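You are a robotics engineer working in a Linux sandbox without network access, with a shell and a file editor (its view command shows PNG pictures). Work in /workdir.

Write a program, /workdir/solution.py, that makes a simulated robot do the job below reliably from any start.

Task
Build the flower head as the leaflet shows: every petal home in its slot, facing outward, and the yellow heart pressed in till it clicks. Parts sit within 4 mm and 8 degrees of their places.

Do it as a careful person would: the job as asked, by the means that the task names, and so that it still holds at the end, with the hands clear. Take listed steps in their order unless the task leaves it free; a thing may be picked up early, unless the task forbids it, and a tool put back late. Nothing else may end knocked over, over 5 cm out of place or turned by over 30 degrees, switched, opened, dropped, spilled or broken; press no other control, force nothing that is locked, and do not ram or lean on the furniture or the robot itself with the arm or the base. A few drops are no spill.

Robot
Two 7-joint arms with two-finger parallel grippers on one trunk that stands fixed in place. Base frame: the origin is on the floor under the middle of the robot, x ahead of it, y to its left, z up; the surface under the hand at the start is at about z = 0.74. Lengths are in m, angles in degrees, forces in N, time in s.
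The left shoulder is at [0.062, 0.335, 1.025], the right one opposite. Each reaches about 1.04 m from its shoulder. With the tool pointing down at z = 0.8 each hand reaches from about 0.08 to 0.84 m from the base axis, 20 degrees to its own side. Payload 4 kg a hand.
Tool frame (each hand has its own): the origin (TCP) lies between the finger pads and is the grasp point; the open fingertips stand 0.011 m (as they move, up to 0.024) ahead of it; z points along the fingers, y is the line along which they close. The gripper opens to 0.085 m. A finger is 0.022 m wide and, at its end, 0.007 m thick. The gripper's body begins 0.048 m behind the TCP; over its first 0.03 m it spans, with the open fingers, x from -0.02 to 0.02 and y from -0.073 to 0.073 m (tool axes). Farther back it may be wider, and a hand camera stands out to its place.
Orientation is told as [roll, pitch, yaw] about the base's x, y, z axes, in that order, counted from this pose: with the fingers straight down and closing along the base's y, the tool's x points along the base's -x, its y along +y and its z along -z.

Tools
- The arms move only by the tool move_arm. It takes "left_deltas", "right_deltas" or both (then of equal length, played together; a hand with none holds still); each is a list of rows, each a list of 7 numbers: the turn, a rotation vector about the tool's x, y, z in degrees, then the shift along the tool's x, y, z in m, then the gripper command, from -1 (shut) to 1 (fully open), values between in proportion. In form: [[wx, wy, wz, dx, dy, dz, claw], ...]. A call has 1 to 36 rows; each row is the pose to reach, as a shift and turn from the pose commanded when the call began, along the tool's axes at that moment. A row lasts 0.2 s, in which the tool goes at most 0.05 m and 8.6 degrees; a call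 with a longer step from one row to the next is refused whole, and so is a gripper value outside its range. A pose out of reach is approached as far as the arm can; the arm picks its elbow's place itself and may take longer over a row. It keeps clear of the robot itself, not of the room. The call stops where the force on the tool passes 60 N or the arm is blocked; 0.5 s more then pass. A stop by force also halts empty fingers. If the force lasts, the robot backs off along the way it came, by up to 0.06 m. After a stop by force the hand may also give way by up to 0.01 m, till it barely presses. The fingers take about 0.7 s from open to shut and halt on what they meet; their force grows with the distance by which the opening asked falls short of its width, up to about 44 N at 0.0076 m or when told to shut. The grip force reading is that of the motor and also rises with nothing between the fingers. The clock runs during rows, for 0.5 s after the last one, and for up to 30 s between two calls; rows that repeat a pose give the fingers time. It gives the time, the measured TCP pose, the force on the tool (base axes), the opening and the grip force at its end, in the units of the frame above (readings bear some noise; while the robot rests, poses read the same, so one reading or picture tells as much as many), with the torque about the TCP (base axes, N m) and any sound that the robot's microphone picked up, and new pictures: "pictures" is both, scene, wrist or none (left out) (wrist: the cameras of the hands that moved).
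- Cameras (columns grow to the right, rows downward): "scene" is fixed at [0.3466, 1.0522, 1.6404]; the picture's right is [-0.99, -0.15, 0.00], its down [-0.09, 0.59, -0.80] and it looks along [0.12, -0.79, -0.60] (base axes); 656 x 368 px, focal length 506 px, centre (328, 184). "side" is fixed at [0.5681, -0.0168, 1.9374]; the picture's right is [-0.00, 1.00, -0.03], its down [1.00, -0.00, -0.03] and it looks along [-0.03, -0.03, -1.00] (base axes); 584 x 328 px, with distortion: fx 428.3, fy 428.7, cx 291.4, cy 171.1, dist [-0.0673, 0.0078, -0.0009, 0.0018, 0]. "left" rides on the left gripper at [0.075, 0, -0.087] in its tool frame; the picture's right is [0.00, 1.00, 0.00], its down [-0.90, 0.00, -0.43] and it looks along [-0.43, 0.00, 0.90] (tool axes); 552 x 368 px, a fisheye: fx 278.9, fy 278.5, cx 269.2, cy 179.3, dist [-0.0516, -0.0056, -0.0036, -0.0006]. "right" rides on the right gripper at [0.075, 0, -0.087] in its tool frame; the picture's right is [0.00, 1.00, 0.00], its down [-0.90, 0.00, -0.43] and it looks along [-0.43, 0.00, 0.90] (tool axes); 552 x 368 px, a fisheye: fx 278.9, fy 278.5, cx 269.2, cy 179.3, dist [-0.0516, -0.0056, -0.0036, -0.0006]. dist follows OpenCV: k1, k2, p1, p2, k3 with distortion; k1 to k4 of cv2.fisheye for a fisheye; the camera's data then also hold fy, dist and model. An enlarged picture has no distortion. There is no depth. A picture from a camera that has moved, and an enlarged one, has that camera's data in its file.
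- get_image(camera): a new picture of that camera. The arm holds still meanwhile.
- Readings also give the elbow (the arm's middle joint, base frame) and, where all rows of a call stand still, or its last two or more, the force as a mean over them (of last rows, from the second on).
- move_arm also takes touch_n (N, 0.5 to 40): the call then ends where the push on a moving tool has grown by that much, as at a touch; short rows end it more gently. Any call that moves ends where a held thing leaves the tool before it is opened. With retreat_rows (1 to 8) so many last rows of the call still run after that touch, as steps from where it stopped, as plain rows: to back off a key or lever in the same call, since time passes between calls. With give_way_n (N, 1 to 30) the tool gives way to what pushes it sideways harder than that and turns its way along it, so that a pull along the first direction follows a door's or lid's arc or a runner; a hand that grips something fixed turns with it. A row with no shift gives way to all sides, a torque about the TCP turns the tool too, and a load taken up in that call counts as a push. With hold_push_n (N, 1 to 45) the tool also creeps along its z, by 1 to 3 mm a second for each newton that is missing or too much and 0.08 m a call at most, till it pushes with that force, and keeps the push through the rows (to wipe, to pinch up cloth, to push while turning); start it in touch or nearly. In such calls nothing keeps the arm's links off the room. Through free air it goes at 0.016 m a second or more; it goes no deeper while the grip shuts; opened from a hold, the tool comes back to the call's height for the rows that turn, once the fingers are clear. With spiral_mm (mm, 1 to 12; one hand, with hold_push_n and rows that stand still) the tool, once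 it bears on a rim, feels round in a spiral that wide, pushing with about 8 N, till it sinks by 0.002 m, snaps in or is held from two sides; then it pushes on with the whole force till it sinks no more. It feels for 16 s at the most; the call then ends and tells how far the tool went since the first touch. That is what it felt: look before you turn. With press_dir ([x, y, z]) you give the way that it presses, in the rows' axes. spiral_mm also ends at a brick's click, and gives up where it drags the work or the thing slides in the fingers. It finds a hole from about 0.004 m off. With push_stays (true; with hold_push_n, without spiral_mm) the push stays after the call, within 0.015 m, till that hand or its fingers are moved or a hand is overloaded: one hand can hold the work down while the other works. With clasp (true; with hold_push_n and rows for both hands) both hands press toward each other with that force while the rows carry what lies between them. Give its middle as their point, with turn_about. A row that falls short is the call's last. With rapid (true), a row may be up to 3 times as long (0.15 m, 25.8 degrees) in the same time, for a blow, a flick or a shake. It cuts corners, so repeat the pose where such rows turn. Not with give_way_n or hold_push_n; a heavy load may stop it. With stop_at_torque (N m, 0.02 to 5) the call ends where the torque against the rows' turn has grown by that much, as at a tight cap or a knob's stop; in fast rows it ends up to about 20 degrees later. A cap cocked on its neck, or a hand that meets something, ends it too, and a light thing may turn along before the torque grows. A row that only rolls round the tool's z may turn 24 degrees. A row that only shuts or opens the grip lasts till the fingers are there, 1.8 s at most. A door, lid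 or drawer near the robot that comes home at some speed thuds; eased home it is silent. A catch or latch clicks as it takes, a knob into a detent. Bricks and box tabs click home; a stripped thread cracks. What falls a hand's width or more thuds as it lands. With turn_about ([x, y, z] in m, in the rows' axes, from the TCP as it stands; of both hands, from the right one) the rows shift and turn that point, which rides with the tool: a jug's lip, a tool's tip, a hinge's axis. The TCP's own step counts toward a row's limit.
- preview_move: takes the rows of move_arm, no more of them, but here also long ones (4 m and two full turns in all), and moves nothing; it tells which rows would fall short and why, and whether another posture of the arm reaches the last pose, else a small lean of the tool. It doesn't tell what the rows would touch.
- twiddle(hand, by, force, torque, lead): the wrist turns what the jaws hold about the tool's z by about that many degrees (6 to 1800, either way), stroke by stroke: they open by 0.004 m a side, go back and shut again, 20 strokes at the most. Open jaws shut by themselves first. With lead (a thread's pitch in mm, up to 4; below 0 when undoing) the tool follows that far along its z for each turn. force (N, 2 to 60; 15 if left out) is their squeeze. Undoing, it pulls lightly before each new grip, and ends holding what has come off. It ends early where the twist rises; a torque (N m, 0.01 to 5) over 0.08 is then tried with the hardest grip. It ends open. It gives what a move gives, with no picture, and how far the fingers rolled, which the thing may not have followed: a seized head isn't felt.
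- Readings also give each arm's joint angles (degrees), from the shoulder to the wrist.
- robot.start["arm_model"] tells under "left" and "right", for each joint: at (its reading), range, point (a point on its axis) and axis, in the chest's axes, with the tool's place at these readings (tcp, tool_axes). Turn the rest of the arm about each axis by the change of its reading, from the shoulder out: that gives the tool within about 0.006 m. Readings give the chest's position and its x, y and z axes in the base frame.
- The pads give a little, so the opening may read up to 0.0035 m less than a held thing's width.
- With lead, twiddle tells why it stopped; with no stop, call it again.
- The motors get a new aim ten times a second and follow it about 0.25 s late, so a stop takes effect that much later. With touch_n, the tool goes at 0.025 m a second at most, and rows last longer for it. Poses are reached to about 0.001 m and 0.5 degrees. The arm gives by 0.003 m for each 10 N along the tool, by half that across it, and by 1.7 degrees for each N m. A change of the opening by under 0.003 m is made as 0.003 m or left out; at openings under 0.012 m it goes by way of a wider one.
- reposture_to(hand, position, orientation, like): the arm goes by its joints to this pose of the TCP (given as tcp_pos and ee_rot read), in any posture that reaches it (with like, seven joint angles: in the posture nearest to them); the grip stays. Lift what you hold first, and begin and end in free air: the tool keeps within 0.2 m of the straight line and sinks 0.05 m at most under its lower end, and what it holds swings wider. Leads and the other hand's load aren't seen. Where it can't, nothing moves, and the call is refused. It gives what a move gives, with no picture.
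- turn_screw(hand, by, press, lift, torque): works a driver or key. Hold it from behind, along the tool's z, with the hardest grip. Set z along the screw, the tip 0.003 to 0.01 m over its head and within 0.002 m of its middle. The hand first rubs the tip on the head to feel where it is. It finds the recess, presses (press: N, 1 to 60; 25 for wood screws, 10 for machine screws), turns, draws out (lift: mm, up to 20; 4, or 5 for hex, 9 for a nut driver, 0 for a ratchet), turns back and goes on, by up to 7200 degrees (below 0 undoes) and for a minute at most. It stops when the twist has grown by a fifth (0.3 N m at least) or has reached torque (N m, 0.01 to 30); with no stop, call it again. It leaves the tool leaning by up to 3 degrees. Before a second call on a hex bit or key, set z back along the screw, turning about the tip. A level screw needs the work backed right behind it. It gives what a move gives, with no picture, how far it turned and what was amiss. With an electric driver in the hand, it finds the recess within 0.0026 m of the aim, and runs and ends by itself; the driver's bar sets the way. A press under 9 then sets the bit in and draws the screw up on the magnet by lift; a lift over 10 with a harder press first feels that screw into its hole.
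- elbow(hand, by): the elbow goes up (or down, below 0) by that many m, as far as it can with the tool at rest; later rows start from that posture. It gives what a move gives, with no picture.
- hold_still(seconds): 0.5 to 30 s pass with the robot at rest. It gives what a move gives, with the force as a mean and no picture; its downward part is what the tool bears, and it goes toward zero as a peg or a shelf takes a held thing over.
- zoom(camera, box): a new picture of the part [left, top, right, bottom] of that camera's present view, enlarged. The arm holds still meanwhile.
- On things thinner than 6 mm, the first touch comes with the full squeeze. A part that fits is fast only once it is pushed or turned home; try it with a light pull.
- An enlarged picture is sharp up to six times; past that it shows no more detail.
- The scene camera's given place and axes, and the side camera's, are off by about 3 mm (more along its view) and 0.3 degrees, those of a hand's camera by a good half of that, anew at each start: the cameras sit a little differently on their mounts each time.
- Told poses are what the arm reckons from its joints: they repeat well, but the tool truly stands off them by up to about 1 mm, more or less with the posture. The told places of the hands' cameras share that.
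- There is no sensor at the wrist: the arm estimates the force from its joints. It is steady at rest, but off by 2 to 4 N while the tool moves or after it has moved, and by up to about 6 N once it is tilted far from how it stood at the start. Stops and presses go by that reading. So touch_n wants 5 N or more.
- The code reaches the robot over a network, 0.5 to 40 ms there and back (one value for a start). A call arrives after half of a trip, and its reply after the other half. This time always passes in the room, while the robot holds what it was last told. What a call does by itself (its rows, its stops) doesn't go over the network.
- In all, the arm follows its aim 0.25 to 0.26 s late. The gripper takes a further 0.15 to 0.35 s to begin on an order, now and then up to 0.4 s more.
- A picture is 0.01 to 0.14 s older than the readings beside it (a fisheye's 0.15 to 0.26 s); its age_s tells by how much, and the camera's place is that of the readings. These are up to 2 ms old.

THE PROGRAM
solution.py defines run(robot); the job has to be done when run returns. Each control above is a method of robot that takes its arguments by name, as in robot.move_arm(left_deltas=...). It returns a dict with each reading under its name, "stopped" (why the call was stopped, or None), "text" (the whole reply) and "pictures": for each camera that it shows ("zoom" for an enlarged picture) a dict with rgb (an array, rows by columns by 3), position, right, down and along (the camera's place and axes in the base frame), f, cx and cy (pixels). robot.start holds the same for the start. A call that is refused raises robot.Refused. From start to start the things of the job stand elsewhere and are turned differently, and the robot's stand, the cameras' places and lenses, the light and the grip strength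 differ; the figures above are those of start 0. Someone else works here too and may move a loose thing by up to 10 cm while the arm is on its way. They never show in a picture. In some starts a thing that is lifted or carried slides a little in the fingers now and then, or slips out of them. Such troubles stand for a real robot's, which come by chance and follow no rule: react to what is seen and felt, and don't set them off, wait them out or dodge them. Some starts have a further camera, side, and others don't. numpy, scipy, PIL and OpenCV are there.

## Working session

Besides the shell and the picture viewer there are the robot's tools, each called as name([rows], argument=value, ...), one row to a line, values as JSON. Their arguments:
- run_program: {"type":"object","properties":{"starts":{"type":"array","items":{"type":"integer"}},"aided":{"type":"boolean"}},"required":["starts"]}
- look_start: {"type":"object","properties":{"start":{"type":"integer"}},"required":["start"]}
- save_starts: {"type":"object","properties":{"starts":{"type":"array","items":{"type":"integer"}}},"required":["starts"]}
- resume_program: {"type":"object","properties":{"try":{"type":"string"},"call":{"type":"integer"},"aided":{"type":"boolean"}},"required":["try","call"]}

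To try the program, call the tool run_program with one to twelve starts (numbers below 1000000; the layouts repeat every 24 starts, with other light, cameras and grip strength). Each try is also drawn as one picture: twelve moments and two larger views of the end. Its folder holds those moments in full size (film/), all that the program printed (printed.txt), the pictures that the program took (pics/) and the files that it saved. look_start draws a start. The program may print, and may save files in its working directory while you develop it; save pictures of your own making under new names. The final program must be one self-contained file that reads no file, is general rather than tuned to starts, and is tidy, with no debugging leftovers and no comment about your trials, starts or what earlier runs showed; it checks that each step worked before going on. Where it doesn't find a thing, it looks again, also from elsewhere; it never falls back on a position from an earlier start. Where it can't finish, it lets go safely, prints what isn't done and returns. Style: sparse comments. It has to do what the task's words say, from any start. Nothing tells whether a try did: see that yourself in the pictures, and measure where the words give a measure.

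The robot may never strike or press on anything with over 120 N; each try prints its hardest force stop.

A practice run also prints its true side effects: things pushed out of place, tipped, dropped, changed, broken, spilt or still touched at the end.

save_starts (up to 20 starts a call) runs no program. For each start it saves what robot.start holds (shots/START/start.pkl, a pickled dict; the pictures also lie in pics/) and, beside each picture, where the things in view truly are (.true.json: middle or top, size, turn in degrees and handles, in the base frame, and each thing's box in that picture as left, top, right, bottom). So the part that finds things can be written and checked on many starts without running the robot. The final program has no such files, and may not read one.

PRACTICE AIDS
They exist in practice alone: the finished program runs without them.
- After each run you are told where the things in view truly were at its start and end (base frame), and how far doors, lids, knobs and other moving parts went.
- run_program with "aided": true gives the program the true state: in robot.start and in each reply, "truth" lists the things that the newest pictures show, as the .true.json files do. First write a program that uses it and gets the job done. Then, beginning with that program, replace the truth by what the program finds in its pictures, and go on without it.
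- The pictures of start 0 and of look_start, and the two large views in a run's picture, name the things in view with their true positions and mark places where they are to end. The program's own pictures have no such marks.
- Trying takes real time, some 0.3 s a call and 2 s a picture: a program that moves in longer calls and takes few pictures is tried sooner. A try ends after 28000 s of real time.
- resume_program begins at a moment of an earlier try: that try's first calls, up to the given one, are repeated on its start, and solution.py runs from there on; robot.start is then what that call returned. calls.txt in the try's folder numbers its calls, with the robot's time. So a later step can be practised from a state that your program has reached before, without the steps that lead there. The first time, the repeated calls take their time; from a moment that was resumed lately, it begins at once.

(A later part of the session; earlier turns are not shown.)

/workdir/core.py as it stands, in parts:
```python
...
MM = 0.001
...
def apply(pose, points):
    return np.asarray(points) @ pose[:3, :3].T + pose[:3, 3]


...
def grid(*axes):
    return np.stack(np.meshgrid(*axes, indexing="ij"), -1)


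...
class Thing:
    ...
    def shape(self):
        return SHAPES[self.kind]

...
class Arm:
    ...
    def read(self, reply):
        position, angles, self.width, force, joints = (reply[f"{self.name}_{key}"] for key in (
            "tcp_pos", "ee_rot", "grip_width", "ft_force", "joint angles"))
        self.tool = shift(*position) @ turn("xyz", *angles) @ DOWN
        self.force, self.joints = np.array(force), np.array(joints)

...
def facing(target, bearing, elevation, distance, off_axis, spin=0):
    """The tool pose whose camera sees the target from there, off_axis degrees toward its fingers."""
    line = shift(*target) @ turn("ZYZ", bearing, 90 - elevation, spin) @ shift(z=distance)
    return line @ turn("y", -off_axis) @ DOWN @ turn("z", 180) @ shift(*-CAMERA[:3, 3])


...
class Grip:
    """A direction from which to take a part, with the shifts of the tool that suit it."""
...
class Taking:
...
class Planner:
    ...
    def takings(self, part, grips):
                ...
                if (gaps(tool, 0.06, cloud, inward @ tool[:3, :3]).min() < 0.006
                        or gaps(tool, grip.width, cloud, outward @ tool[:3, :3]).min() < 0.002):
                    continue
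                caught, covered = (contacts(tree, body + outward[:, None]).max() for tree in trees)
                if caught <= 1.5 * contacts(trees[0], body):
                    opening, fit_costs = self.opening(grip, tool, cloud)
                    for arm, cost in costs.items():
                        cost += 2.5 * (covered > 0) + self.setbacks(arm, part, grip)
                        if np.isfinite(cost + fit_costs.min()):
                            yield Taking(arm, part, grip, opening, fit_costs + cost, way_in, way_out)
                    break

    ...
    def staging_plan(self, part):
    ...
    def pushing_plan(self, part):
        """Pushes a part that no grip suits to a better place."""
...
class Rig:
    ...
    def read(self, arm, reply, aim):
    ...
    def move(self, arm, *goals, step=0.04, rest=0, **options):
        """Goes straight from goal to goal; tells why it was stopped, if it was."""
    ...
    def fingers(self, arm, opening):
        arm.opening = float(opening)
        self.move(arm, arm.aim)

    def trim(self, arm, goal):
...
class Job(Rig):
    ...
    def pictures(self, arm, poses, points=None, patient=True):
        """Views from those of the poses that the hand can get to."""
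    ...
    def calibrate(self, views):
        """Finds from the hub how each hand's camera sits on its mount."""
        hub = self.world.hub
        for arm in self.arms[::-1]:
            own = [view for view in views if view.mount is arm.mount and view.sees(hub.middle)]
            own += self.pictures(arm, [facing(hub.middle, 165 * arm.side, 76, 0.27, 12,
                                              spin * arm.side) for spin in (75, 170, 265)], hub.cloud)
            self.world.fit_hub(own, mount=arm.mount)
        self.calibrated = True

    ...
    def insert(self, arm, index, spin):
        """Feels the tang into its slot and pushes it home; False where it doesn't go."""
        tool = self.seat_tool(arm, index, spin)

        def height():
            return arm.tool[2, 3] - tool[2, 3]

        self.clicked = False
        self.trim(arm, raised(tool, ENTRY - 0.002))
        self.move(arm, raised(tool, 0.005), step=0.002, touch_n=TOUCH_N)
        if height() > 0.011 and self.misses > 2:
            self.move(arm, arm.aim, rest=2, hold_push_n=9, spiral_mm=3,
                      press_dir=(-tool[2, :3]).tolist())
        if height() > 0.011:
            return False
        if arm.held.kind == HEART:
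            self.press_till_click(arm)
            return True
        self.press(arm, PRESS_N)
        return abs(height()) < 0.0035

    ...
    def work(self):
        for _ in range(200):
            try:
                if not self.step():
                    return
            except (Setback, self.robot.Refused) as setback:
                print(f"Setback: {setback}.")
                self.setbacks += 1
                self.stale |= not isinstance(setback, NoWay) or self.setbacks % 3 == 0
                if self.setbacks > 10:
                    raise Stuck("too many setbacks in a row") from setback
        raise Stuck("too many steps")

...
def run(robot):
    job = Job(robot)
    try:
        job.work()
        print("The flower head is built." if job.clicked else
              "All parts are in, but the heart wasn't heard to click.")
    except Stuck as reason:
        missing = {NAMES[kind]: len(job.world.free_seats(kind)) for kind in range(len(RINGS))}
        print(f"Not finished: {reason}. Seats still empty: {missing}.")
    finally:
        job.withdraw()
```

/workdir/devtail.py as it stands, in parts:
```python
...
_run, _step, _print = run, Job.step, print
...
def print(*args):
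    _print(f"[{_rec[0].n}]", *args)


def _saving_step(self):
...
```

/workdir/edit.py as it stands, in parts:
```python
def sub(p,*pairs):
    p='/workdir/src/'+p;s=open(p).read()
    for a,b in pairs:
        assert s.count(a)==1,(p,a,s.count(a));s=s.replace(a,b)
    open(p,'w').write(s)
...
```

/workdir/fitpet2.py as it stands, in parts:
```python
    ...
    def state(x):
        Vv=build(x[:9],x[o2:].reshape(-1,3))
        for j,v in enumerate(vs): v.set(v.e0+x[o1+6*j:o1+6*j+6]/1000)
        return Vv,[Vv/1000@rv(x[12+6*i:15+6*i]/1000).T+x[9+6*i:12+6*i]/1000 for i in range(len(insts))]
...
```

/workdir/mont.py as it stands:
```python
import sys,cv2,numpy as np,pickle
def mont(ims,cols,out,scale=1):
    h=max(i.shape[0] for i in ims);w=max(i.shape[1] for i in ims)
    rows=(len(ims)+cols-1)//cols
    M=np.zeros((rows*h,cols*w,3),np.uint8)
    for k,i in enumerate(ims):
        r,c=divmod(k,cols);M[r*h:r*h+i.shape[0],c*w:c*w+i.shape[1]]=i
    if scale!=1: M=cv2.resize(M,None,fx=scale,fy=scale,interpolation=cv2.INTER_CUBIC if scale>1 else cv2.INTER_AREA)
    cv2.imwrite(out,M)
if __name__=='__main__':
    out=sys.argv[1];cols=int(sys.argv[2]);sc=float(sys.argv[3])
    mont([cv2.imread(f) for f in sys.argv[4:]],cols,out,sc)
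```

```bash
cd /workdir; cat src/a_shapes.py src/b_vision.py
```

```text
"""Builds the flower head: large, medium and small petals into the hub, then the heart."""
from collections import Counter
from contextlib import suppress
from copy import copy
from dataclasses import dataclass, replace
from functools import cache, cached_property
from itertools import product

import cv2
import numpy as np
from numpy.linalg import inv, norm
from scipy.ndimage import distance_transform_edt, gaussian_filter1d, uniform_filter
from scipy.spatial import cKDTree
from scipy.spatial.transform import Rotation

MM = 0.001
UP = np.array([0.0, 0.0, 1.0])
TABLE_Z, BOARD_Z = 0.74, 0.749
HUB, LARGE, MEDIUM, SMALL, HEART = -1, 0, 1, 2, 3
NAMES = ("large petal", "medium petal", "small petal", "heart")

# Per kind of part: number of seats, their radius, height over the hub's foot and first bearing.
RINGS = ((7, 0.058, 0.0755, 0), (6, 0.041, 0.0815, 30), (5, 0.024, 0.0875, 0), (1, 0, 0.0875, 0))

# A petal's origin is its shoulder; z runs up the block, x toward the blade. In tenths of a mm.
BLADE_OUTLINES = (
    """69,-38,82 105,-55,108 138,-93,136 168,-134,161 193,-176,185 216,-220,209 238,-263,231
    259,-307,254 280,-350,276 304,-378,297 344,-395,320 385,-413,340 426,-431,353 467,-449,358
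    493,-432,355 521,-416,354 551,-400,353 579,-382,353 606,-364,353 625,-347,353 643,-329,353
    661,-294,352 677,-258,347 700,-240,344 722,-222,341 741,-201,335 754,-184,330 766,-150,320
    763,-124,313 762,-105,310 767,-76,307 792,-41,310 797,-21,313 802,-2,317 793,34,323
    780,53,326 768,71,328 763,108,330 768,145,328 756,181,325 729,213,323 705,233,322
    680,254,323 664,290,331 646,325,344 628,344,351 609,362,357 583,379,362 557,396,367
    529,412,368 500,428,370 471,447,372 437,433,365 403,418,353 371,404,337 339,391,319
    308,378,299 283,346,277 255,293,248 229,239,219 201,186,191 171,136,163 140,93,136
    106,54,108 69,36,81""",
    """44,-33,124 81,-53,167 102,-84,201 120,-117,232 138,-155,263 154,-194,295 169,-234,327
    183,-274,358 199,-312,390 230,-332,424 268,-351,459 309,-373,491 351,-395,513 394,-373,519
    437,-351,529 482,-323,539 498,-308,543 515,-293,547 533,-262,549 549,-229,547 582,-204,552
    600,-186,551 619,-164,549 630,-133,540 627,-101,530 632,-68,527 642,-53,531 653,-37,537
    660,-19,541 664,-1,546 656,32,550 633,64,548 628,97,549 632,130,550 626,147,547 619,164,543
    594,193,535 572,210,530 550,228,524 535,260,530 518,290,539 501,306,543 484,322,545
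    455,340,545 429,356,544 393,374,537 354,394,531 311,372,501 270,351,467 232,332,429
    202,312,394 183,267,355 166,220,317 148,174,279 128,128,242 105,87,204 83,53,169 58,35,133""",
    """65,-50,164 80,-75,201 92,-104,236 102,-135,273 110,-169,313 116,-204,355 122,-238,397
    139,-253,436 161,-267,480 184,-283,520 211,-301,557 257,-278,581 302,-254,609 334,-227,629
    349,-204,635 363,-178,638 393,-155,653 415,-129,658 424,-106,653 425,-59,638 444,-28,658
    450,-3,669 444,23,670 428,48,662 424,72,661 426,99,663 417,124,654 395,149,636 365,173,615
    341,218,623 326,233,623 310,247,621 277,266,609 246,281,593 216,298,576 189,281,535
    165,265,490 143,251,445 125,237,403 120,207,364 114,176,326 107,144,288 97,113,250 84,80,209
    67,50,167""",
)
BLADE_RIBS = ("30,0,60 210,0,162 397,0,245 593,0,300 800,0,315",
              "30,0,110 173,0,250 324,0,368 486,0,469 662,0,545",
              "30,0,90 117,0,232 216,0,387 326,0,533 448,0,668")
LYING_PITCH, SEATED_PITCH = (31, 47, 64, 80.6), (2.2, 2.2, 3.2, 0)


# ---------------------------------------------------------------- geometry

def shift(x=0.0, y=0.0, z=0.0):
    pose = np.eye(4)
    pose[:3, 3] = x, y, z
    return pose


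def turn(axes, *degrees):
    pose = np.eye(4)
    pose[:3, :3] = Rotation.from_euler(axes, [degrees], degrees=True).as_matrix()[0]
    return pose


def apply(pose, points):
    return np.asarray(points) @ pose[:3, :3].T + pose[:3, 3]


def moved(pose, offset, twist=(0, 0, 0)):
    """The pose shifted, and turned about its own origin, along the base's axes."""
    out = pose.copy()
    out[:3, 3] += offset
    out[:3, :3] = Rotation.from_rotvec(twist).as_matrix() @ pose[:3, :3]
    return out


def difference(start, end):
    """Shift and rotation vector from one pose to another, along the base's axes."""
    twist = Rotation.from_matrix(end[:3, :3] @ start[:3, :3].T).as_rotvec()
    return np.r_[end[:3, 3] - start[:3, 3], twist]


def apart(a, b):
    delta = difference(a, b)
    return norm(delta[:3]), np.degrees(norm(delta[3:]))


def unit(vectors):
    return vectors / np.maximum(norm(vectors, axis=-1, keepdims=True), 1e-12)


def grid(*axes):
    return np.stack(np.meshgrid(*axes, indexing="ij"), -1)


def thin(points, cell):
    keys = np.round(points / cell).astype(np.int64) @ [1, 1 << 16, 1 << 32]
    return points[np.unique(keys, return_index=True)[1]]


def skin(mesh, spacing):
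    """Points spread over a surface that is given as rows of vertices."""
    for axis in (0, 1):
        mesh = np.moveaxis(mesh, axis, 0)
        strips = [np.linspace(a, b, int(norm(b - a, axis=1).max() / spacing) + 2)
                  for a, b in zip(mesh, mesh[1:])]
        mesh = np.moveaxis(np.concatenate(strips), 0, axis)
    return thin(mesh.reshape(-1, 3), spacing)


def circle(radius, z, count=24):
    angle = np.arange(count) * 2 * np.pi / count
    return np.c_[radius * np.cos(angle), radius * np.sin(angle), np.full(count, z)]


def rectangle(half_x, half_y, z):
    return np.array([[1, 1, 1], [-1, 1, 1], [-1, -1, 1], [1, -1, 1]]) * [half_x, half_y, z]


def seat(kind, index):
    count, radius, height, bearing = RINGS[kind]
    return turn("z", bearing + 360 * index / count) @ shift(radius, 0, height)


class Shape:
    """Convex cells for drawing, edges for fitting and a point cloud for clearance checks."""

    def __init__(self, kind, spacing=2.5 * MM):
        self.kind, self.spacing = kind, spacing
        self.cells = []
        self.edges = np.zeros((0, 5, 3))  # two ends, two face normals, the way into the body
        self.edge_colours = np.zeros(0, str)
        self.cloud = np.zeros((0, 3))

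    def add_edges(self, colour, *columns):
        rows = np.stack(np.broadcast_arrays(*columns), -2).reshape(-1, 5, 3)
        self.edges = np.concatenate([self.edges, rows])
        self.edge_colours = np.r_[self.edge_colours, [colour] * len(rows)]

    def add_solid(self, rings, colour, sharp=True):
        rings = np.array(rings) * MM
        ahead = np.roll(rings, -1, 1)
        self.cells.append((colour, rings.reshape(-1, 3)))
        closed = np.concatenate([rings[:1] * [0, 0, 1], rings, rings[-1:] * [0, 0, 1]])
        closed = np.concatenate([closed, closed[:, :1]], 1)
        self.cloud = np.r_[self.cloud, skin(closed, self.spacing)]
        if sharp:
            sides = unit(np.cross(ahead[:-1] - rings[:-1], rings[1:] - rings[:-1]))
            cap = np.broadcast_to(UP, rings[:1].shape)
            below, above = np.concatenate([-cap, sides]), np.concatenate([sides, cap])
            behind = np.roll(sides, 1, 1)
            self.add_edges(colour, rings, ahead, below, above, -below - above)
            self.add_edges(colour, rings[:-1], rings[1:], sides, behind, -sides - behind)

    def add_opening(self, place, outline):
        outline = apply(place, outline * MM)
        ahead = np.roll(outline, -1, 0)
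        self.add_edges("green", outline, ahead, UP, -UP, np.cross(ahead - outline, UP))


def table_of(text):
    return np.array([row.split(",") for row in text.split()], float) * 0.1 * MM


def petal_shape(kind):
    shape = Shape(kind)
    half = 7 - kind
    shape.add_solid([rectangle(3.1, 6.4, 0), rectangle(3.1, 6.4, 19.9)], "petal")
    shape.add_solid([rectangle(1.3, half - 1.3, -16), rectangle(2.5, half, -13),
                     rectangle(2.5, half, 0)], "petal")
    outline, rib = table_of(BLADE_OUTLINES[kind]), table_of(BLADE_RIBS[kind])
    outline = np.r_[[rib[0] - [0, 3 * MM, 0]], outline, [rib[0] + [0, 3 * MM, 0]]]
    axis = unit(rib[-1] - rib[0])
    spine = np.stack([np.interp(outline @ axis, rib @ axis, column) for column in rib.T], 1)
    halfway = spine + (outline - spine) * [0.33, 0.5, 0.33]
    mesh = np.stack([spine, halfway, outline])
    for row, i in product(range(2), range(len(outline) - 1)):
        shape.cells.append(("petal", mesh[row:row + 2, i:i + 2].reshape(4, 3)))
    rim, inward = outline[1:-1], (halfway - outline)[1:-1]
    shape.add_edges("petal", rim[:-1], rim[1:], UP, -UP, inward[:-1] + inward[1:])
    blade = skin(mesh, shape.spacing)
    shape.cloud = np.r_[shape.cloud, blade]
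    shape.middle = blade.mean(0)
    root = rib[0] + (rib[1] - rib[0]) * 1.5 * MM / (rib[1, 0] - rib[0, 0]) + [0, 6.4 * MM, 0]
    flare = outline[outline[:, 1] > 0][-8 + kind // 2]
    ends = np.array([flare, [*flare[:2], rib[1, 2]]])
    neck = skin(np.array([[root, root + 2 * MM * UP], ends[::-1]]), MM)
    shape.neck = np.r_[neck, neck * [1, -1, 1]]  # pads that shut on this wedge squeeze the petal out
    inside = thin(shape.cloud[shape.cloud[:, 2] > 0], 9 * MM)
    around = rim + 5 * MM * unit(rim - shape.middle)
    shape.probes = [("petal", inside, 1.0), ("petal", thin(around[4:-4], 6 * MM), -0.7)]
    return shape


def heart_shape():
    """The origin is the shoulder between pin and neck; z runs toward the head."""
    shape = Shape(HEART)
    shape.add_solid([circle(4.2, -13.8), circle(4.9, -11.8), circle(4.9, 0)], "green")
    shape.add_solid([circle(7.9, 0), circle(7.9, 22)], "green")
    stem = thin(shape.cloud, 6 * MM)
    shape.add_solid([circle(18, 22), circle(19.3, 34)], "yellow")
    shape.add_solid([circle(19.3, 33), circle(20.5, 42), circle(21, 51)], "yellow", sharp=False)
    shape.middle = np.array([0, 0, 35 * MM])
    head = np.concatenate([circle(12, z, 8) for z in (25, 35, 45)]) * MM
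    shape.probes = [("yellow", head, 0.6), ("green", stem * [0.5, 0.5, 1], 0.4)]
    return shape


def hub_shape():
    shape = Shape(HUB, 4 * MM)
    for radius, low, high in ((67, 0, 75.5), (49, 75.5, 81.5), (32, 81.5, 87.5)):
        shape.add_solid([circle(radius, low), circle(radius, high)], "green", sharp=False)
    for kind in (LARGE, MEDIUM, SMALL):
        for index in range(RINGS[kind][0]):
            shape.add_opening(seat(kind, index), rectangle(3.8, 8.3 - kind, 0))
    shape.add_opening(seat(HEART, 0), circle(6.15, 0, 12))
    shape.middle = np.array([0, 0, RINGS[MEDIUM][2]])
    return shape


SHAPES = [petal_shape(LARGE), petal_shape(MEDIUM), petal_shape(SMALL), heart_shape(), hub_shape()]


@dataclass(eq=False)
class Thing:
    kind: int
    pose: np.ndarray
    sunk: bool = False  # its tang or pin is hidden in a slot
    held: bool = False
    cleared: bool = False  # it lies where the flower won't shut it in

    @property
    def shape(self):
        return SHAPES[self.kind]

    @property
    def middle(self):
        return apply(self.pose, self.shape.middle)

    @property
    def cloud(self):
        return apply(self.pose, self.shape.cloud)


@cache
def gripper_boxes(opening):
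    """Centres, half sizes and axes of boxes round the gripper, in the tool frame."""
    pad = opening / MM / 2
    lean = np.arcsin((pad - 5.7) / 57.5)
    joint = np.array([pad + 7.5, 57.5 * np.cos(lean) - 77.5])
    tip, crank = joint[1] + 44.5, np.radians(40.1) - lean
    knuckle = np.array([30.6 + 31.5 * np.cos(crank) + 3.7 * np.sin(crank),
                        -83.5 + 31.5 * np.sin(crank) - 3.7 * np.cos(crank)])
    bars = [((pad + 3.75, tip), (pad + 3.75, tip - 38), 3.75, 11),
            ((pad + 7, tip - 19), (pad + 7, joint[1] - 6), 6.5, 8),
            (joint + [0, 5], (13.2, -77.5), 6, 19.5), (joint + [0, -1], joint + [23, -7], 7, 13.5),
            (joint + [18, -2], knuckle, 6, 13.5), (knuckle + [5, 0], (30.6, -83.5), 7, 13)]
    boxes = []
    for (a, b, thick, wide), side in product(bars, (1, -1)):
        a, b = np.multiply(a, [side, 1]), np.multiply(b, [side, 1])
        y, z = unit(b - a)
        boxes.append((np.r_[0, (a + b) / 2], (wide, thick, norm(b - a) / 2),
                      [[1, 0, 0], [0, z, y], [0, -y, z]]))
    level = np.eye(3)
    boxes += [((0, 0, -80), (30, 42, 15), level), ((0, 0, -120), (38, 38, 25), level),
              ((81.4, 0, -100.5), (16, 16, 15), turn("y", -25.4)[:3, :3]),
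              ((55, 0, -112), (20, 8, 5), level), ((-45, 0, -102), (12, 16, 14), level),
              ((12, 0, -160), (58, 46, 15), level), ((0, 0, -250), (46, 46, 105), level)]
    centres, halves, axes = (np.array(column, float) for column in zip(*boxes))
    return centres * MM, halves * MM, axes


@cache
def box_points(opening, steps):
    centres, halves, axes = gripper_boxes(opening)
    lattice = grid(*[np.linspace(-1, 1, steps)] * 3).reshape(-1, 3)
    return centres[:, None] + (lattice * halves[:, None]) @ axes.transpose(0, 2, 1)


# ---------------------------------------------------------------- pictures

class View:
    """A picture with its camera, its colour maps and the robot's own parts that it shows."""

    def __init__(self, picture, mount, grippers=(), links=()):
        self.picture, self.mount = picture, mount
        self.grippers, self.links = grippers, links
        self.size = picture["rgb"].shape[:2]
        self.focal = np.array([picture["f"], picture.get("fy", picture["f"])])
        self.centre = np.array([picture["cx"], picture["cy"]]) - 0.5
        self.fisheye = picture.get("model") == "fisheye"
        self.told = shift(*picture["position"])
        u, _, vt = np.linalg.svd(np.c_[picture["right"], picture["down"], picture["along"]])
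        self.told[:3, :3] = u @ vt
        self.drawn = {}

    @property
    def camera(self):
        return self.told @ self.mount

    @property
    def eye(self):
        return self.camera[:3, 3]

    def project(self, points):
        camera = self.camera
        local = (points - camera[:3, 3]) @ camera[:3, :3]
        flat, depth = local[..., :2], local[..., 2:]
        if not self.fisheye:
            return np.clip(flat / np.maximum(depth, 1e-4) * self.focal + self.centre, -9e3, 9e3)
        radius = np.maximum(norm(flat, axis=-1, keepdims=True), 1e-9)
        angle = np.arctan2(radius, depth)
        bend = np.polyval([*self.picture["dist"][::-1], 1], np.minimum(angle, 1.2) ** 2)
        return flat * (angle * bend / radius) * self.focal + self.centre

    def scale(self, point):
        """Pixels to the metre at that point."""
        return self.focal[0] / norm(point - self.eye)

    def sees(self, point):
        return bool(sample(self.clear, self.project(point)))

    @cached_property
    def colours(self):
        red, green, blue = cv2.split(self.picture["rgb"].astype(np.float32))
        return {"petal": (red + blue) / 2 - green, "pale": (green + blue) / 2,
                "green": green - (red + blue) / 2, "yellow": 0.55 * green - blue}

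    @cached_property
    def masks(self):
        smooth = cv2.GaussianBlur(self.picture["rgb"].astype(np.float32), (0, 0), 0.7)
        red, green, blue = cv2.split(smooth + 8)
        warm, cool = np.log(red / green), np.log(blue / green)
        masks = {"petal": (warm + 0.8 * cool > 0.22) & (warm > 0.15) & (red > 60),
                 "green": (warm < -0.3) & (cool < -0.15) & (green > 40),
                 "yellow": (cool + 1.5 * np.abs(warm) < -0.38) & (np.abs(warm) < 0.3)
                 | (cool < -1.5) & (np.abs(warm - 0.2) < 0.65),
                 "wood": (np.abs(warm - 0.22) < 0.17) & (np.abs(cool + 0.42) < 0.27) & (red > 90),
                 "grey": (np.abs(warm) < 0.16) & (np.abs(cool) < 0.2) & (green > 75)}
        return {name: mask.astype(np.uint8) for name, mask in masks.items()}

    @cached_property
    def clear(self):
        """Where the picture shows the room and not the robot or the lens's border."""
        return self.beside(self.grippers)

    def beside(self, grippers):
        hidden = np.zeros(self.size, np.uint8)
        camera = self.camera
        for tool, opening in grippers:
            for box in apply(tool, box_points(opening, 3)):
                box = box[(box - camera[:3, 3]) @ camera[:3, 2] > 12 * MM]
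                if len(box) > 2:
                    fill(hidden, self.project(box))
        for point in self.links:
            if (point - camera[:3, 3]) @ camera[:3, 2] > 0.03:
                fill(hidden, self.project(point + circle(0.05, 0, 8) @ camera[:3, :3].T))
        if self.fisheye:
            pixels = grid(*map(np.arange, self.size))[..., ::-1]
            hidden[norm((pixels - self.centre) / self.focal, axis=2) > 0.96] = 1
        return 1 - cv2.dilate(hidden, np.ones((7, 7)), borderValue=1)

    def blocked(self, points):
        """Whether a gripper stands between the camera and each of the points."""
        hit = np.zeros(len(points), bool)
        for tool, opening in self.grippers:
            centres, halves, axes = gripper_boxes(opening)
            start, end = ((apply(inv(tool), at) - centres[:, None]) @ axes
                          for at in (points, [self.eye]))
            walls = np.multiply.outer((-1, 1), halves[:, None] + 2 * MM)
            near, far = np.sort((walls - start) / (end - start + 1e-12), 0)
            hit |= (near.max(2).clip(0) < far.min(2).clip(max=0.85)).any(0)
        return hit

    def draw(self, thing, colour=None):
        """The mask of the thing, or of its cells of one colour."""
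        key = thing.kind, thing.sunk, colour, thing.pose.tobytes(), self.mount.tobytes()
        if key not in self.drawn:
            if len(self.drawn) > 45:
                self.drawn.clear()
            cells = [cell for shade, cell in thing.shape.cells if colour in (None, shade)
                     and not (thing.sunk and cell[:, 2].max() <= 0)]
            pixels = self.project(apply(thing.pose, np.concatenate(cells)))
            mask, first = np.zeros(self.size, np.uint8), 0
            if (pixels.max(0) > 0).all() and (pixels.min(0) < self.size[::-1]).all():
                for cell in cells:
                    fill(mask, pixels[first:first + len(cell)])
                    first += len(cell)
            self.drawn[key] = mask
        return self.drawn[key]

    def cover(self, things):
        mask = np.zeros(self.size, np.uint8)
        for thing in things:
            mask |= self.draw(thing)
        return mask


def fill(mask, pixels):
    cv2.fillConvexPoly(mask, cv2.convexHull((pixels * 16).astype(np.int32)), 1, shift=4)


def sample(image, pixels):
    column, row = np.moveaxis(np.rint(pixels).astype(int), -1, 0)
    inside = (row >= 0) & (row < image.shape[0]) & (column >= 0) & (column < image.shape[1])
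    return image[row * inside, column * inside] * inside


def grow(mask, pixels):
    return cv2.dilate(mask, np.ones((2 * int(pixels) + 1,) * 2, np.uint8))


def find_edges(image, pixels, normals, reach):
    """How far along each normal the image falls most steeply; nan where it doesn't."""
    steps = np.arange(-reach - 3, reach + 3.01, 0.5)
    lines = (pixels[:, None] + steps[:, None] * normals[:, None]).astype(np.float32)
    values = cv2.remap(image, lines, None, cv2.INTER_LINEAR, borderMode=cv2.BORDER_REPLICATE)
    slope = -2 * gaussian_filter1d(values, 2, axis=1, order=1)
    before, here, after = slope[:, 5:-7], slope[:, 6:-6], slope[:, 7:-5]
    steps = steps[6:-6]
    merit = here * (here >= before) * (here > after) * np.exp(-0.7 * (steps / (reach + 1)) ** 2)
    best = np.arange(len(pixels)), merit.argmax(1)
    bend = np.minimum(before[best] - 2 * here[best] + after[best], -1e-6)
    offset = steps[best[1]] + np.clip(0.25 * (before[best] - after[best]) / bend, -0.5, 0.5)
    return np.where((merit[best] > 0) & (here[best] > 3), offset, np.nan)


class Sight:
    """What one view can tell about one thing among others."""

    def __init__(self, view, thing, others):
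        self.view = view
        self.scale = view.scale(thing.middle)
        low = thing.middle[2] < BOARD_Z + 0.06
        back = [o for o in others if HUB < o.kind < thing.kind < HEART and not thing.held]
        front = [o for o in others if o.kind >= thing.kind or (o.kind == HUB and low)
                 or (thing.held and HUB < o.kind < thing.kind < HEART)]
        clear = view.beside(()) if thing.held else view.clear
        self.free = clear & (1 - grow(view.cover(front), 1 + self.scale * MM))
        self.behind = view.cover(back)

    def edges(self, thing, reach):
        """Outline points, their pixel gain for a shift, and the offset of the edge seen there."""
        view, shape, axes = self.view, thing.shape, thing.pose[:3, :3]
        a, b, face, other_face, inward = shape.edges.transpose(1, 0, 2)
        toward = apply(inv(thing.pose), view.eye) - a
        outline = (toward * face).sum(1) * (toward * other_face).sum(1) <= 0
        if thing.sunk:
            outline &= np.minimum(a[:, 2], b[:, 2]) >= 0
        counts = np.clip(norm(b - a, axis=1) / max(3 / self.scale, 1.5 * MM), 1, 12).astype(int)
        counts *= outline
        which = np.repeat(np.arange(len(a)), counts)
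        share = (np.arange(len(which)) - (np.cumsum(counts) - counts)[which] + 0.5) / counts[which]
        points = apply(thing.pose, a[which] + share[:, None] * (b - a)[which])
        pixels = view.project(points)
        gains = (view.project(points[:, None] + 1e-5 * np.eye(3)) - pixels[:, None]) / 1e-5
        along = unit(np.einsum("ni,nij->nj", (b - a)[which] @ axes.T, gains))
        normals = along[:, ::-1] * [1, -1]
        gains = np.einsum("nij,nj->ni", gains, normals)
        sign = -np.sign((gains * (inward[which] @ axes.T)).sum(1))[:, None]
        normals, gains = normals * sign, gains * sign
        outside = pixels + normals * (2 + 0.4 * MM * self.scale)
        keep = sample(self.free, outside) & sample(self.free, pixels - 2 * normals) > 0
        if thing.kind != HUB:
            keep &= sample(view.draw(thing), outside) == 0
        if thing.held:
            keep &= ~view.blocked(points)
        colours = np.where(sample(self.behind, outside), "pale", shape.edge_colours[which])
        offsets = np.full(len(points), np.nan)
        for colour in set(colours[keep]):
            chosen = keep & (colours == colour)
            offsets[chosen] = find_edges(view.colours[colour], pixels[chosen], normals[chosen],
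                                         int(np.clip(reach * self.scale, 2, 45)))
        return points[keep], gains[keep], offsets[keep]


@dataclass
class Match:
    support: float  # share of the outline that lies on an edge in the pictures
    count: float


def fit(thing, views, others, leeway, reaches, axes=np.eye(3), slop=0.7, mount=None, riders=()):
    """Moves the thing till its outline lies on the edges in the views.

    leeway: how far it may be off along and about the axes (mm, degrees). reaches: the search
    width of each round (mm). slop: how far each camera may be off (mm). A mount that is given
    is corrected too. The outlines of riders, which sit loosely on the thing, count less."""
    if not views:
        return Match(0.0, 0)
    sights = [(n, member, Sight(view, member, [o for o in others if o is not member]))
              for (n, view), member in product(enumerate(views), (thing, *riders))]
    sigma = np.r_[np.multiply(leeway[:3], MM), np.radians(leeway[3:]), [2 * MM] * 3, [0.003] * 3,
                  np.repeat(np.broadcast_to(slop, len(views)), 3) * MM]
    whiten = np.diag(1 / sigma)
    whiten[:6, :6] = whiten[:6, :6] @ np.kron(np.eye(2), axes.T)
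    prior, start, drift = whiten.T @ whiten, thing.pose, np.zeros(len(sigma))
    for reach in np.multiply(reaches, MM):
        rows, offsets, blurs, trusts = [], [], [], []
        for n, member, sight in sights:
            own, rides = slice(12 + 3 * n, 15 + 3 * n), member is not thing
            pose = moved(thing.pose, drift[own])
            seen = replace(member, pose=pose @ inv(start) @ member.pose if rides else pose)
            points, gains, offset = sight.edges(seen, reach + rides * MM)
            row = np.zeros((len(points), len(sigma)))
            row[:, :6] = np.c_[gains, np.cross(points - pose[:3, 3], gains)]
            row[:, own] = gains
            if mount is not None:
                frame, rays = sight.view.camera[:3, :3], points - sight.view.eye
                row[:, 6:12] = -np.c_[gains @ frame, np.cross(rays, gains) @ frame]
            rows.append(row)
            offsets.append(offset)
            blurs.append(np.full(len(points), 0.45 + (0.25 + 0.5 * rides) * MM * sight.scale))
            trusts.append(np.full(len(points), 0.2 if rides else 1.0))
        rows, offsets, blurs, trusts = map(np.concatenate, (rows, offsets, blurs, trusts))
        count, found = trusts.sum(), ~np.isnan(offsets)
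        rows, offsets = rows[found] / blurs[found, None], offsets[found] / blurs[found]
        drift[:6] = difference(start, thing.pose)
        if mount is not None:
            drift[6:12] = difference(np.eye(4), mount)
        step = np.zeros(len(sigma))
        for slack in (4, 2, 1, 1):
            misses = offsets - rows @ step
            weights = 0.5 * trusts[found] / (1 + (misses / max(1, slack * reach / (5 * MM))) ** 2)
            normal = rows.T @ (rows * weights[:, None]) + prior
            step = np.linalg.solve(normal, rows.T @ (weights * offsets) - prior @ drift)
        drift += step
        thing.pose = moved(thing.pose, step[:3], step[3:6])
        if mount is not None:
            mount[:] = mount @ moved(np.eye(4), step[6:9], step[9:12])
    hits = trusts[found] @ (np.abs(offsets - rows @ step) < 1.3)
    return Match(hits / max(count, 12), count)


def filled(thing, views, others):
    """The share of the thing's visible area that has its colour."""
    right = total = 0.0
    for view in views:
        free = Sight(view, thing, others).free
        weight = 1 / view.scale(thing.middle) ** 2
        for colour in {shade for shade, _ in thing.shape.cells}:
            area = cv2.erode(view.draw(thing, colour), np.ones((3, 3))) & free
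            shown = view.masks[colour] if thing.kind < HEART else (
                view.masks["green"] | view.masks["yellow"])
            right += weight * cv2.countNonZero(area & shown)
            total += weight * cv2.countNonZero(area)
    return right / max(total, 1e-4)
```

```bash
cd /workdir; cat src/d_arms.py; awk 'length>100 {print FILENAME":"FNR": "$0}' src/*.py; cat build.sh edit.py; python3 -m pyflakes core.py 2>&1 | head
```

```text
# ---------------------------------------------------------------- arms

UPPER_ARM, FOREARM, HAND = 0.4208, 0.3143, 0.3095
JOINT_LOW = np.array([-175, -126, -175, 2, -175, -117, -175.0])
JOINT_HIGH = np.array([175, 126, 175, 145, 175, 117, 175.0])
DOWN = turn("y", 180)
CAMERA = shift(0.075, 0, -0.087) @ turn("YZ", -25.42, 90)
PLANNING, RUNNING = 1.2, 0.5  # how much margin is asked of a posture
OPEN, FINGERTIP = 0.085, 0.0235
HAND_BALLS = np.array([[0, 0, -0.015, 0.05], [0, 0, -0.07, 0.075], [0.08, 0, -0.1, 0.03],
                       [0.012, 0, -0.15, 0.07], [0, 0, -0.21, 0.05], [0, 0, -0.26, 0.05]])
POSTS = np.array([[x, y, z, 0.05] for x, y, top in ((0.06, 0.33, 1), (0.06, -0.33, 1), (-0.03, 0, 2))
                  for z in np.arange(0.72, top, 0.05)])


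def zyz(axes):
    return np.degrees(np.c_[np.arctan2(axes[:, 1, 2], axes[:, 0, 2]),
                            np.arccos(np.clip(axes[:, 2, 2], -1, 1)),
                            np.arctan2(axes[:, 2, 1], -axes[:, 2, 0])])


def ball_gap(a, b):
    return (norm(a[:, None, :3] - b[:, :3], axis=2) - a[:, 3:] - b[:, 3]).min()


class Arm:
    """Kinematics and present state of one arm."""

    def __init__(self, name, start):
        self.name, self.side = name, 1 if name == "left" else -1
        self.shoulder = np.array([0.06, 0.33 * self.side, 1.025])
        self.signs = np.array([-self.side, 1, self.side, 1, self.side, 1, self.side])
        self.lens, self.mount = start["pictures"][name], np.eye(4)
        self.read(start)
        self.aim, self.opening = self.tool, OPEN
        self.held = self.grip = None

    def read(self, reply):
        position, angles, self.width, force, joints = (reply[f"{self.name}_{key}"] for key in (
            "tcp_pos", "ee_rot", "grip_width", "ft_force", "joint angles"))
        self.tool = shift(*position) @ turn("xyz", *angles) @ DOWN
        self.force, self.joints = np.array(force), np.array(joints)

    def forward(self, joints):
        """The tool's pose, and balls (x, y, z, radius) round the links and the hand."""
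        angles = joints * self.signs
        upper = turn("ZYZ", *angles[:3])
        fore = upper @ turn("y", angles[3])
        tool = fore @ turn("ZYZ", *angles[4:6], angles[6] + 180)
        elbow = self.shoulder + UPPER_ARM * upper[:3, 2]
        wrist = elbow + FOREARM * fore[:3, 2]
        tool[:3, 3] = wrist + HAND * tool[:3, 2]
        links = np.r_[np.linspace(self.shoulder, elbow, 8)[3:-1], np.linspace(elbow, wrist, 7)]
        return tool, np.r_[np.c_[links, np.full(len(links), 0.058)],
                           np.c_[apply(tool, HAND_BALLS[:, :3]), HAND_BALLS[:, 3]]]

    def postures(self, tool, care):
        """Joint angles all round the elbow's circle, each with a cost; None out of reach."""
        wrist = tool[:3, 3] - HAND * tool[:3, 2]
        span = norm(wrist - self.shoulder)
        if not 0.26 < span < UPPER_ARM + FOREARM - 0.012 * care:
            return None
        axis = (wrist - self.shoulder) / span
        along = (span ** 2 + UPPER_ARM ** 2 - FOREARM ** 2) / (2 * span)
        up = unit(UP - axis * axis[2])
        swivel = np.radians(np.arange(-70, 71, 7))[:, None]
        upper = along * axis + np.sqrt(UPPER_ARM ** 2 - along ** 2) * (
            np.cos(swivel) * up + np.sin(swivel) * np.cross(up, axis))
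        upper, fore = upper / UPPER_ARM, (span * axis - upper) / FOREARM
        hinge = unit(np.cross(upper, fore))
        first = zyz(np.stack([np.cross(hinge, upper), hinge, upper], 2))
        last = zyz(np.stack([np.cross(hinge, fore), hinge, fore], 1) @ tool[:3, :3] * [-1, -1, 1])
        bend = np.degrees(np.arccos((upper * fore).sum(1)))
        joints = np.concatenate([np.c_[shoulder, bend, last]
                                 for shoulder in (first, first * [1, -1, 1] + [180, 0, 180])])
        joints = (joints * self.signs + 180) % 360 - 180
        margin = np.minimum(joints - JOINT_LOW, JOINT_HIGH - joints)
        cost = ((np.maximum(0, 22 - margin) ** 2).sum(1) / 150 + np.tile(swivel[:, 0], 2) ** 2 / 2
                + np.maximum(0, 18 - np.abs(joints[:, [1, 5]])).sum(1) / 12
                + (np.abs(joints[:, [0, 2, 4]] / 130) ** 4).sum(1) + 0.3 * (joints[:, 1] < 0)
                + np.maximum(0, span - 0.7) * 40)
        return joints, np.where(margin.min(1) < 6 * care, np.inf, cost)

    def nearest(self, tool, joints):
        """The posture for that pose that lies nearest to those joint angles."""
        options = self.postures(tool, RUNNING)
        if options is None or options[1].min() == np.inf:
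            return None
        return options[0][np.argmin(options[1] + np.abs(options[0] - joints).max(1) / 10)]

    def body(self, joints):
        """Balls round the arm and what it holds."""
        tool, balls = self.forward(joints)
        if self.held is None:
            return balls
        return np.r_[balls, [[*apply(tool @ inv(self.grip.settled), self.held.shape.middle), 0.055]]]

    def reach(self, *tools, care=RUNNING):
        """Cost and joint angles of the posture at the first pose that serves all the poses."""
        options = [self.postures(tool, care) for tool in tools]
        if any(option is None for option in options):
            return np.inf, None
        joints = options[0][0]
        costs = np.max([np.where(np.abs(q - joints).max(1) < 50 + 10 / care, c, np.inf)
                        for q, c in options], 0)
        costs += 4 * max(0, -self.side * tools[0][1, 3] - 0.12)
        for best in np.argsort(costs + np.abs(joints - self.joints)[:, :6].max(1) / 300)[:5:2]:
            if costs[best] < np.inf and all(
                    ball_gap(self.forward(q[best])[1], POSTS) > 0.015 + 0.02 * care
                    for q, _ in options):
                return costs[best], joints[best]
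        return np.inf, None


def gaps(tool, opening, cloud, offsets=np.zeros((1, 3)), enough=0.008):
    """The room between gripper and points, for each shift of the tool along its own axes."""
    centres, halves, axes = gripper_boxes(opening)
    low, high = offsets.min(0), offsets.max(0)
    local = (cloud - tool[:3, 3]) @ tool[:3, :3]
    local = local[((local > low - [0.06, 0.095, 0.36] - enough)
                   & (local < high + [0.105, 0.095, 0.025] + enough)).all(1)]
    room = np.full(len(offsets), enough)
    for centre, half, frame in zip(centres, halves, axes) if len(local) else ():
        points, shifts = (local - centre) @ frame, offsets @ frame
        points = points[((points > shifts.min(0) - half - enough)
                         & (points < shifts.max(0) + half + enough)).all(1)]
        if len(points):
            outside = np.maximum.reduce([np.abs(points[:, k] - shifts[:, k:k + 1]) - half[k]
                                         for k in range(3)])
            room = np.minimum(room, outside.min(1))
    return room


def swept_gaps(tool, opening, cloud, offsets, way):
    """The least room along a way of further shifts."""
    return np.min([gaps(tool, opening, cloud, offsets + step) for step in way], 0)


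def floor_gaps(world, tool, opening, offsets):
    corners = box_points(opening, 2).reshape(-1, 3)
    points = apply(tool, corners + offsets[:, None])
    return (points[..., 2] - world.floor(points)).min(1)


def tightness(room, least=1 * MM):
    return np.where(room < least, np.inf, (np.maximum(0, least + 3.5 * MM - room) / (2.5 * MM)) ** 2)


def tilt(tool):
    return np.degrees(np.arccos(np.clip(-tool[2, 2], -1, 1)))


def raised(tool, height):
    return moved(tool, height * UP)


def backed(tool, distance):
    return tool @ shift(z=-distance)


def facing(target, bearing, elevation, distance, off_axis, spin=0):
    """The tool pose whose camera sees the target from there, off_axis degrees toward its fingers."""
    line = shift(*target) @ turn("ZYZ", bearing, 90 - elevation, spin) @ shift(z=distance)
    return line @ turn("y", -off_axis) @ DOWN @ turn("z", 180) @ shift(*-CAMERA[:3, 3])


src/a_shapes.py:196:     shape.neck = np.r_[neck, neck * [1, -1, 1]]  # pads that shut on this wedge squeeze the petal out
src/c_world.py:126:         room = grid(np.arange(0.2, 1, 0.02), np.arange(-0.8, 0.8, 0.02), np.arange(0.86, 1.01, 0.02))
src/d_arms.py:12: POSTS = np.array([[x, y, z, 0.05] for x, y, top in ((0.06, 0.33, 1), (0.06, -0.33, 1), (-0.03, 0, 2))
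src/d_arms.py:96:         return np.r_[balls, [[*apply(tool @ inv(self.grip.settled), self.held.shape.middle), 0.055]]]
src/d_arms.py:146:     return np.where(room < least, np.inf, (np.maximum(0, least + 3.5 * MM - room) / (2.5 * MM)) ** 2)
src/d_arms.py:162:     """The tool pose whose camera sees the target from there, off_axis degrees toward its fingers."""
src/e_plans.py:183:                             yield Taking(arm, part, grip, opening, fit_costs + cost, way_in, way_out)
src/e_plans.py:348:                 yield Grip("tip", 0, 0, taken, taken, np.zeros((1, 3)), np.array([abs(share - 0.6) * 8]))
src/e_plans.py:361:                     plans.append(replace(taking, costs=taking.costs + cost, direct=False, push=push))
src/e_plans.py:371:                 if not part.cleared and (plan := self.staging_plan(part) or self.pushing_plan(part)):
src/g_job.py:70:                                               spin * arm.side) for spin in (75, 170, 265)], hub.cloud)
#!/bin/sh
cd /workdir && cat src/*.py > core.py && if [ "$1" = final ]; then cp core.py solution.py; else cat core.py devtail.py > solution.py; fi
python3 -m py_compile solution.py
def sub(p,*pairs):
    p='/workdir/src/'+p;s=open(p).read()
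    for a,b in pairs:
        assert s.count(a)==1,(p,a,s.count(a));s=s.replace(a,b)
    open(p,'w').write(s)
def between(p,a,b,new):
    p='/workdir/src/'+p;s=open(p).read()
    assert s.count(a)==1,(a,s.count(a));i=s.index(a);j=s.index(b,i) if b else len(s)
    open(p,'w').write(s[:i]+new+s[j:])
python3.13: No module named pyflakes
```

```bash
cd /workdir; grep -n "\.reply\|\.force\b" src/*.py devtail.py diag.py dev.py | head -20; cat devtail.py | head -90
```

```text
src/d_arms.py:42:        self.force, self.joints = np.array(force), np.array(joints)
src/f_rig.py:29:        self.reply, self.clicked = robot.start, False
src/f_rig.py:35:        self.reply = reply
devtail.py:55:    state["reply"] = {k: v for k, v in self.reply.items() if k != "pictures"}


# ======== development wrapper (not part of the final program)
import pickle, time, traceback, os, sys, types
RESUME = None


def _pack(reply):
    if not isinstance(reply, dict):
        return reply
    out = dict(reply)
    if out.get("pictures"):
        out["pictures"] = {k: {**p, "rgb": cv2.imencode(".png", p["rgb"])[1]} for k, p in out["pictures"].items()}
    return out


class _Recorder:
    def __init__(self, robot):
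        self.robot, self.start, self.Refused = robot, robot.start, robot.Refused
        self.file = open("log.pkl", "wb")
        self.n = self.refused = 0
        pickle.dump(("start", {}, _pack(robot.start)), self.file)

    def __getattr__(self, name):
        def call(**kw):
            self.n += 1
            try:
                reply = getattr(self.robot, name)(**kw)
            except self.Refused as e:
                self.refused += 1
                pickle.dump((name, kw, str(e)), self.file); self.file.flush()
                raise
            pickle.dump((name, kw, _pack(reply)), self.file); self.file.flush()
            return reply
        return call


_core = sys.modules["core"] = types.ModuleType("core")
for _c in (Thing, World, Arm, Grip, Taking):
    _c.__module__ = "core"
    setattr(_core, _c.__name__, _c)
_run, _step, _print = run, Job.step, print
_rec = []


def print(*args):
    _print(f"[{_rec[0].n}]", *args)


def _saving_step(self):
    lenses = [arm.lens for arm in self.arms]
    for arm in self.arms:
        arm.lens = {k: v for k, v in arm.lens.items() if k != "rgb"}
    state = {k: v for k, v in self.__dict__.items() if k != "robot"}
    state["reply"] = {k: v for k, v in self.reply.items() if k != "pictures"}
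    with open("states.pkl", "ab") as f:
        pickle.dump((self.robot.n, pickle.dumps(state)), f)
    for arm, lens in zip(self.arms, lenses):
        arm.lens = lens
    return _step(self)


Job.step = _saving_step


def _delta(a, b):
    return (difference(np.eye(4), inv(a) @ b) * np.repeat([1000, 57.3], 3)).round(1)


def _wrap(name, before=None, after=None, cls=Job):
    plain = getattr(cls, name)

    def wrapped(self, *args, **kw):
        note = before and before(self, *args)
        result = plain(self, *args, **kw)
        if after:
            after(self, result, note, *args)
        return result
    setattr(cls, name, wrapped)


_fits = []
_fit, _fit_part = fit, World.fit_part


def fit(*args, **kw):
    _fits[:] = _fits[-3:] + [_fit(*args, **kw)]
    return _fits[-1]
```

```bash
cd /workdir; cp -r src v/src_023; python3 - <<'E'
from edit import *
sub('a_shapes.py',("    shape.neck = np.r_[neck, neck * [1, -1, 1]]  # pads that shut on this wedge squeeze the petal out\n",
 "    shape.neck = np.r_[neck, neck * [1, -1, 1]]  # a wedge that would slide out of the pads\n"))
sub('c_world.py',("        room = grid(np.arange(0.2, 1, 0.02), np.arange(-0.8, 0.8, 0.02), np.arange(0.86, 1.01, 0.02))\n",
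 "        room = grid(*(np.arange(*span, 0.02) for span in ((0.2, 1), (-0.8, 0.8), (0.86, 1.01))))\n"))
sub('d_arms.py',
 ("""POSTS = np.array([[x, y, z, 0.05] for x, y, top in ((0.06, 0.33, 1), (0.06, -0.33, 1), (-0.03, 0, 2))
                  for z in np.arange(0.72, top, 0.05)])""",
  """POSTS = np.array([[x, y, z, 0.05]
                  for x, y, top in ((0.06, 0.33, 1), (0.06, -0.33, 1), (-0.03, 0, 2))
                  for z in np.arange(0.72, top, 0.05)])"""),
 ("        return np.r_[balls, [[*apply(tool @ inv(self.grip.settled), self.held.shape.middle), 0.055]]]\n",
  "        middle = apply(tool @ inv(self.grip.settled), self.held.shape.middle)\n        return np.r_[balls, [[*middle, 0.055]]]\n"),
 ("    return np.where(room < least, np.inf, (np.maximum(0, least + 3.5 * MM - room) / (2.5 * MM)) ** 2)\n",
  "    lack = np.maximum(0, least + 3.5 * MM - room)\n    return np.where(room < least, np.inf, (lack / (2.5 * MM)) ** 2)\n"),
 ('"""The tool pose whose camera sees the target from there, off_axis degrees toward its fingers."""',
  '"""The tool pose whose camera sees the target from there, off_axis degrees below its axis."""'),
 ("""        position, angles, self.width, force, joints = (reply[f"{self.name}_{key}"] for key in (
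            "tcp_pos", "ee_rot", "grip_width", "ft_force", "joint angles"))
""","""        keys = "tcp_pos", "ee_rot", "joint angles", "grip_width", "gripper_force"
        position, angles, joints, self.width, self.squeeze = (
            reply[f"{self.name}_{key}"] for key in keys)
"""),
 ("        self.force, self.joints = np.array(force), np.array(joints)\n","        self.joints = np.array(joints)\n"))
sub('e_plans.py',
 ("""                        if np.isfinite(cost + fit_costs.min()):
                            yield Taking(arm, part, grip, opening, fit_costs + cost, way_in, way_out)
""","""                        total = fit_costs + cost
                        if total.min() < np.inf:
                            yield Taking(arm, part, grip, opening, total, way_in, way_out)
"""),
 ("""                yield Grip("tip", 0, 0, taken, taken, np.zeros((1, 3)), np.array([abs(share - 0.6) * 8]))
""","""                costs = np.array([abs(share - 0.6) * 8])
                yield Grip("tip", 0, 0, taken, taken, np.zeros((1, 3)), costs)
"""),
 ("""                    plans.append(replace(taking, costs=taking.costs + cost, direct=False, push=push))
""","""                    plans.append(replace(taking, costs=taking.costs + cost, push=push))
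"""),
 ("""                if not part.cleared and (plan := self.staging_plan(part) or self.pushing_plan(part)):
                    return plan
""","""                plan = not part.cleared and (self.staging_plan(part) or self.pushing_plan(part))
                if plan:
                    return plan
"""))
sub('f_rig.py',
 ("        self.reply, self.clicked = robot.start, False\n","        self.clicked = False\n"),
 ("        self.reply = reply\n",""),
 ("""        arm.opening = float(opening)
        self.move(arm, arm.aim)
""","""        \"\"\"Opens or shuts the fingers, and waits till they are there or bear on something.\"\"\"
        arm.opening = float(opening)
        for _ in range(3):
            self.move(arm, arm.aim)
            if abs(arm.width - opening) < 1.5 * MM or (arm.width > opening and arm.squeeze > 10):
                return
"""))
sub('g_job.py',
 ("""            own += self.pictures(arm, [facing(hub.middle, 165 * arm.side, 76, 0.27, 12,
                                              spin * arm.side) for spin in (75, 170, 265)], hub.cloud)
""","""            poses = [facing(hub.middle, 165 * arm.side, 76, 0.27, 12, spin * arm.side)
                     for spin in (75, 170, 265)]
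            own += self.pictures(arm, poses, hub.cloud)
"""),
 ("""            except (Setback, self.robot.Refused) as setback:
                print""","""            except (Setback, self.robot.Refused, ValueError) as setback:
                print"""),
 ("    except Stuck as reason:\n","    except Exception as reason:\n"))
s=open('devtail.py').read().replace('''    state["reply"] = {k: v for k, v in self.reply.items() if k != "pictures"}\n''','')
s=s.replace('''def _saving_step(self):''','''def _saving_step(self):
    try:
        return _saving_step2(self)
    except (Setback, Stuck, self.robot.Refused):
        raise
    except Exception:
        _print(traceback.format_exc())
        raise


def _saving_step2(self):''')
open('devtail.py','w').write(s)
E
cp devtail.py v/devtail_plain.py; ./res.sh; awk 'length>100 {print FILENAME":"FNR": "$0}' src/*.py; grep -n "direct" src/*.py | head -30
python3 - <<'E'
import ast,re
src=open('/workdir/core.py').read();t=ast.parse(src)
names=set()
for n in ast.walk(t):
    if isinstance(n,(ast.FunctionDef,ast.ClassDef)): names.add(n.name)
    elif isinstance(n,ast.Name) and isinstance(n.ctx,ast.Store): names.add(n.id)
    elif isinstance(n,ast.Attribute) and isinstance(n.ctx,ast.Store): names.add(n.attr)
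    elif isinstance(n,ast.alias): names.add(n.asname or n.name)
    elif isinstance(n,ast.arg): names.add(n.arg)
for n in sorted(names):
    if len(re.findall(r'\b'+n+r'\b',src))<2: print('once:',n)
# unused locals / args
for f in ast.walk(t):
    if isinstance(f,ast.FunctionDef):
        st={n.id for n in ast.walk(f) if isinstance(n,ast.Name) and isinstance(n.ctx,ast.Store)}|{a.arg for a in f.args.args}
        ld={n.id for n in ast.walk(f) if isinstance(n,ast.Name) and isinstance(n.ctx,ast.Load)}
        u=st-ld-{'_'}
        if u: print(f.name,u)
E
```

```text
src/e_plans.py:17:    """A direction from which to take a part, with the shifts of the tool that suit it."""
src/e_plans.py:87:    direct: bool = True
src/e_plans.py:138:    def grips(self, part, direct, skews):
src/e_plans.py:141:        if not (direct or part.sunk or part.kind == HEART):
src/e_plans.py:143:        leans = range(-10, 51, 10) if direct else range(-180, 180, 15)
src/e_plans.py:145:        flips = [0] if direct or erect else [0, 180]
src/e_plans.py:236:    def direct_plan(self, part, tiers=2):
src/e_plans.py:279:            plan = later.direct_plan(Thing(part.kind, pose), 1)
src/e_plans.py:312:                taking.direct = False
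src/e_plans.py:371:                plan = self.later(part).direct_plan(part)
src/e_plans.py:384:            best = cheapest(best, self.direct_plan(part))
src/g_job.py:19:        self.stale, self.calibrated, self.direct = True, False, True
src/g_job.py:107:        self.direct, self.tries, self.doubts = plan.direct, 0, 0
src/g_job.py:255:        choice = self.direct and self.tries < 5 and self.choose_seat(arm)
src/g_job.py:274:            self.direct = self.tries < 2
once: run
grips {'self'}
routes {'self'}
find_hub_again {'goal'}
```

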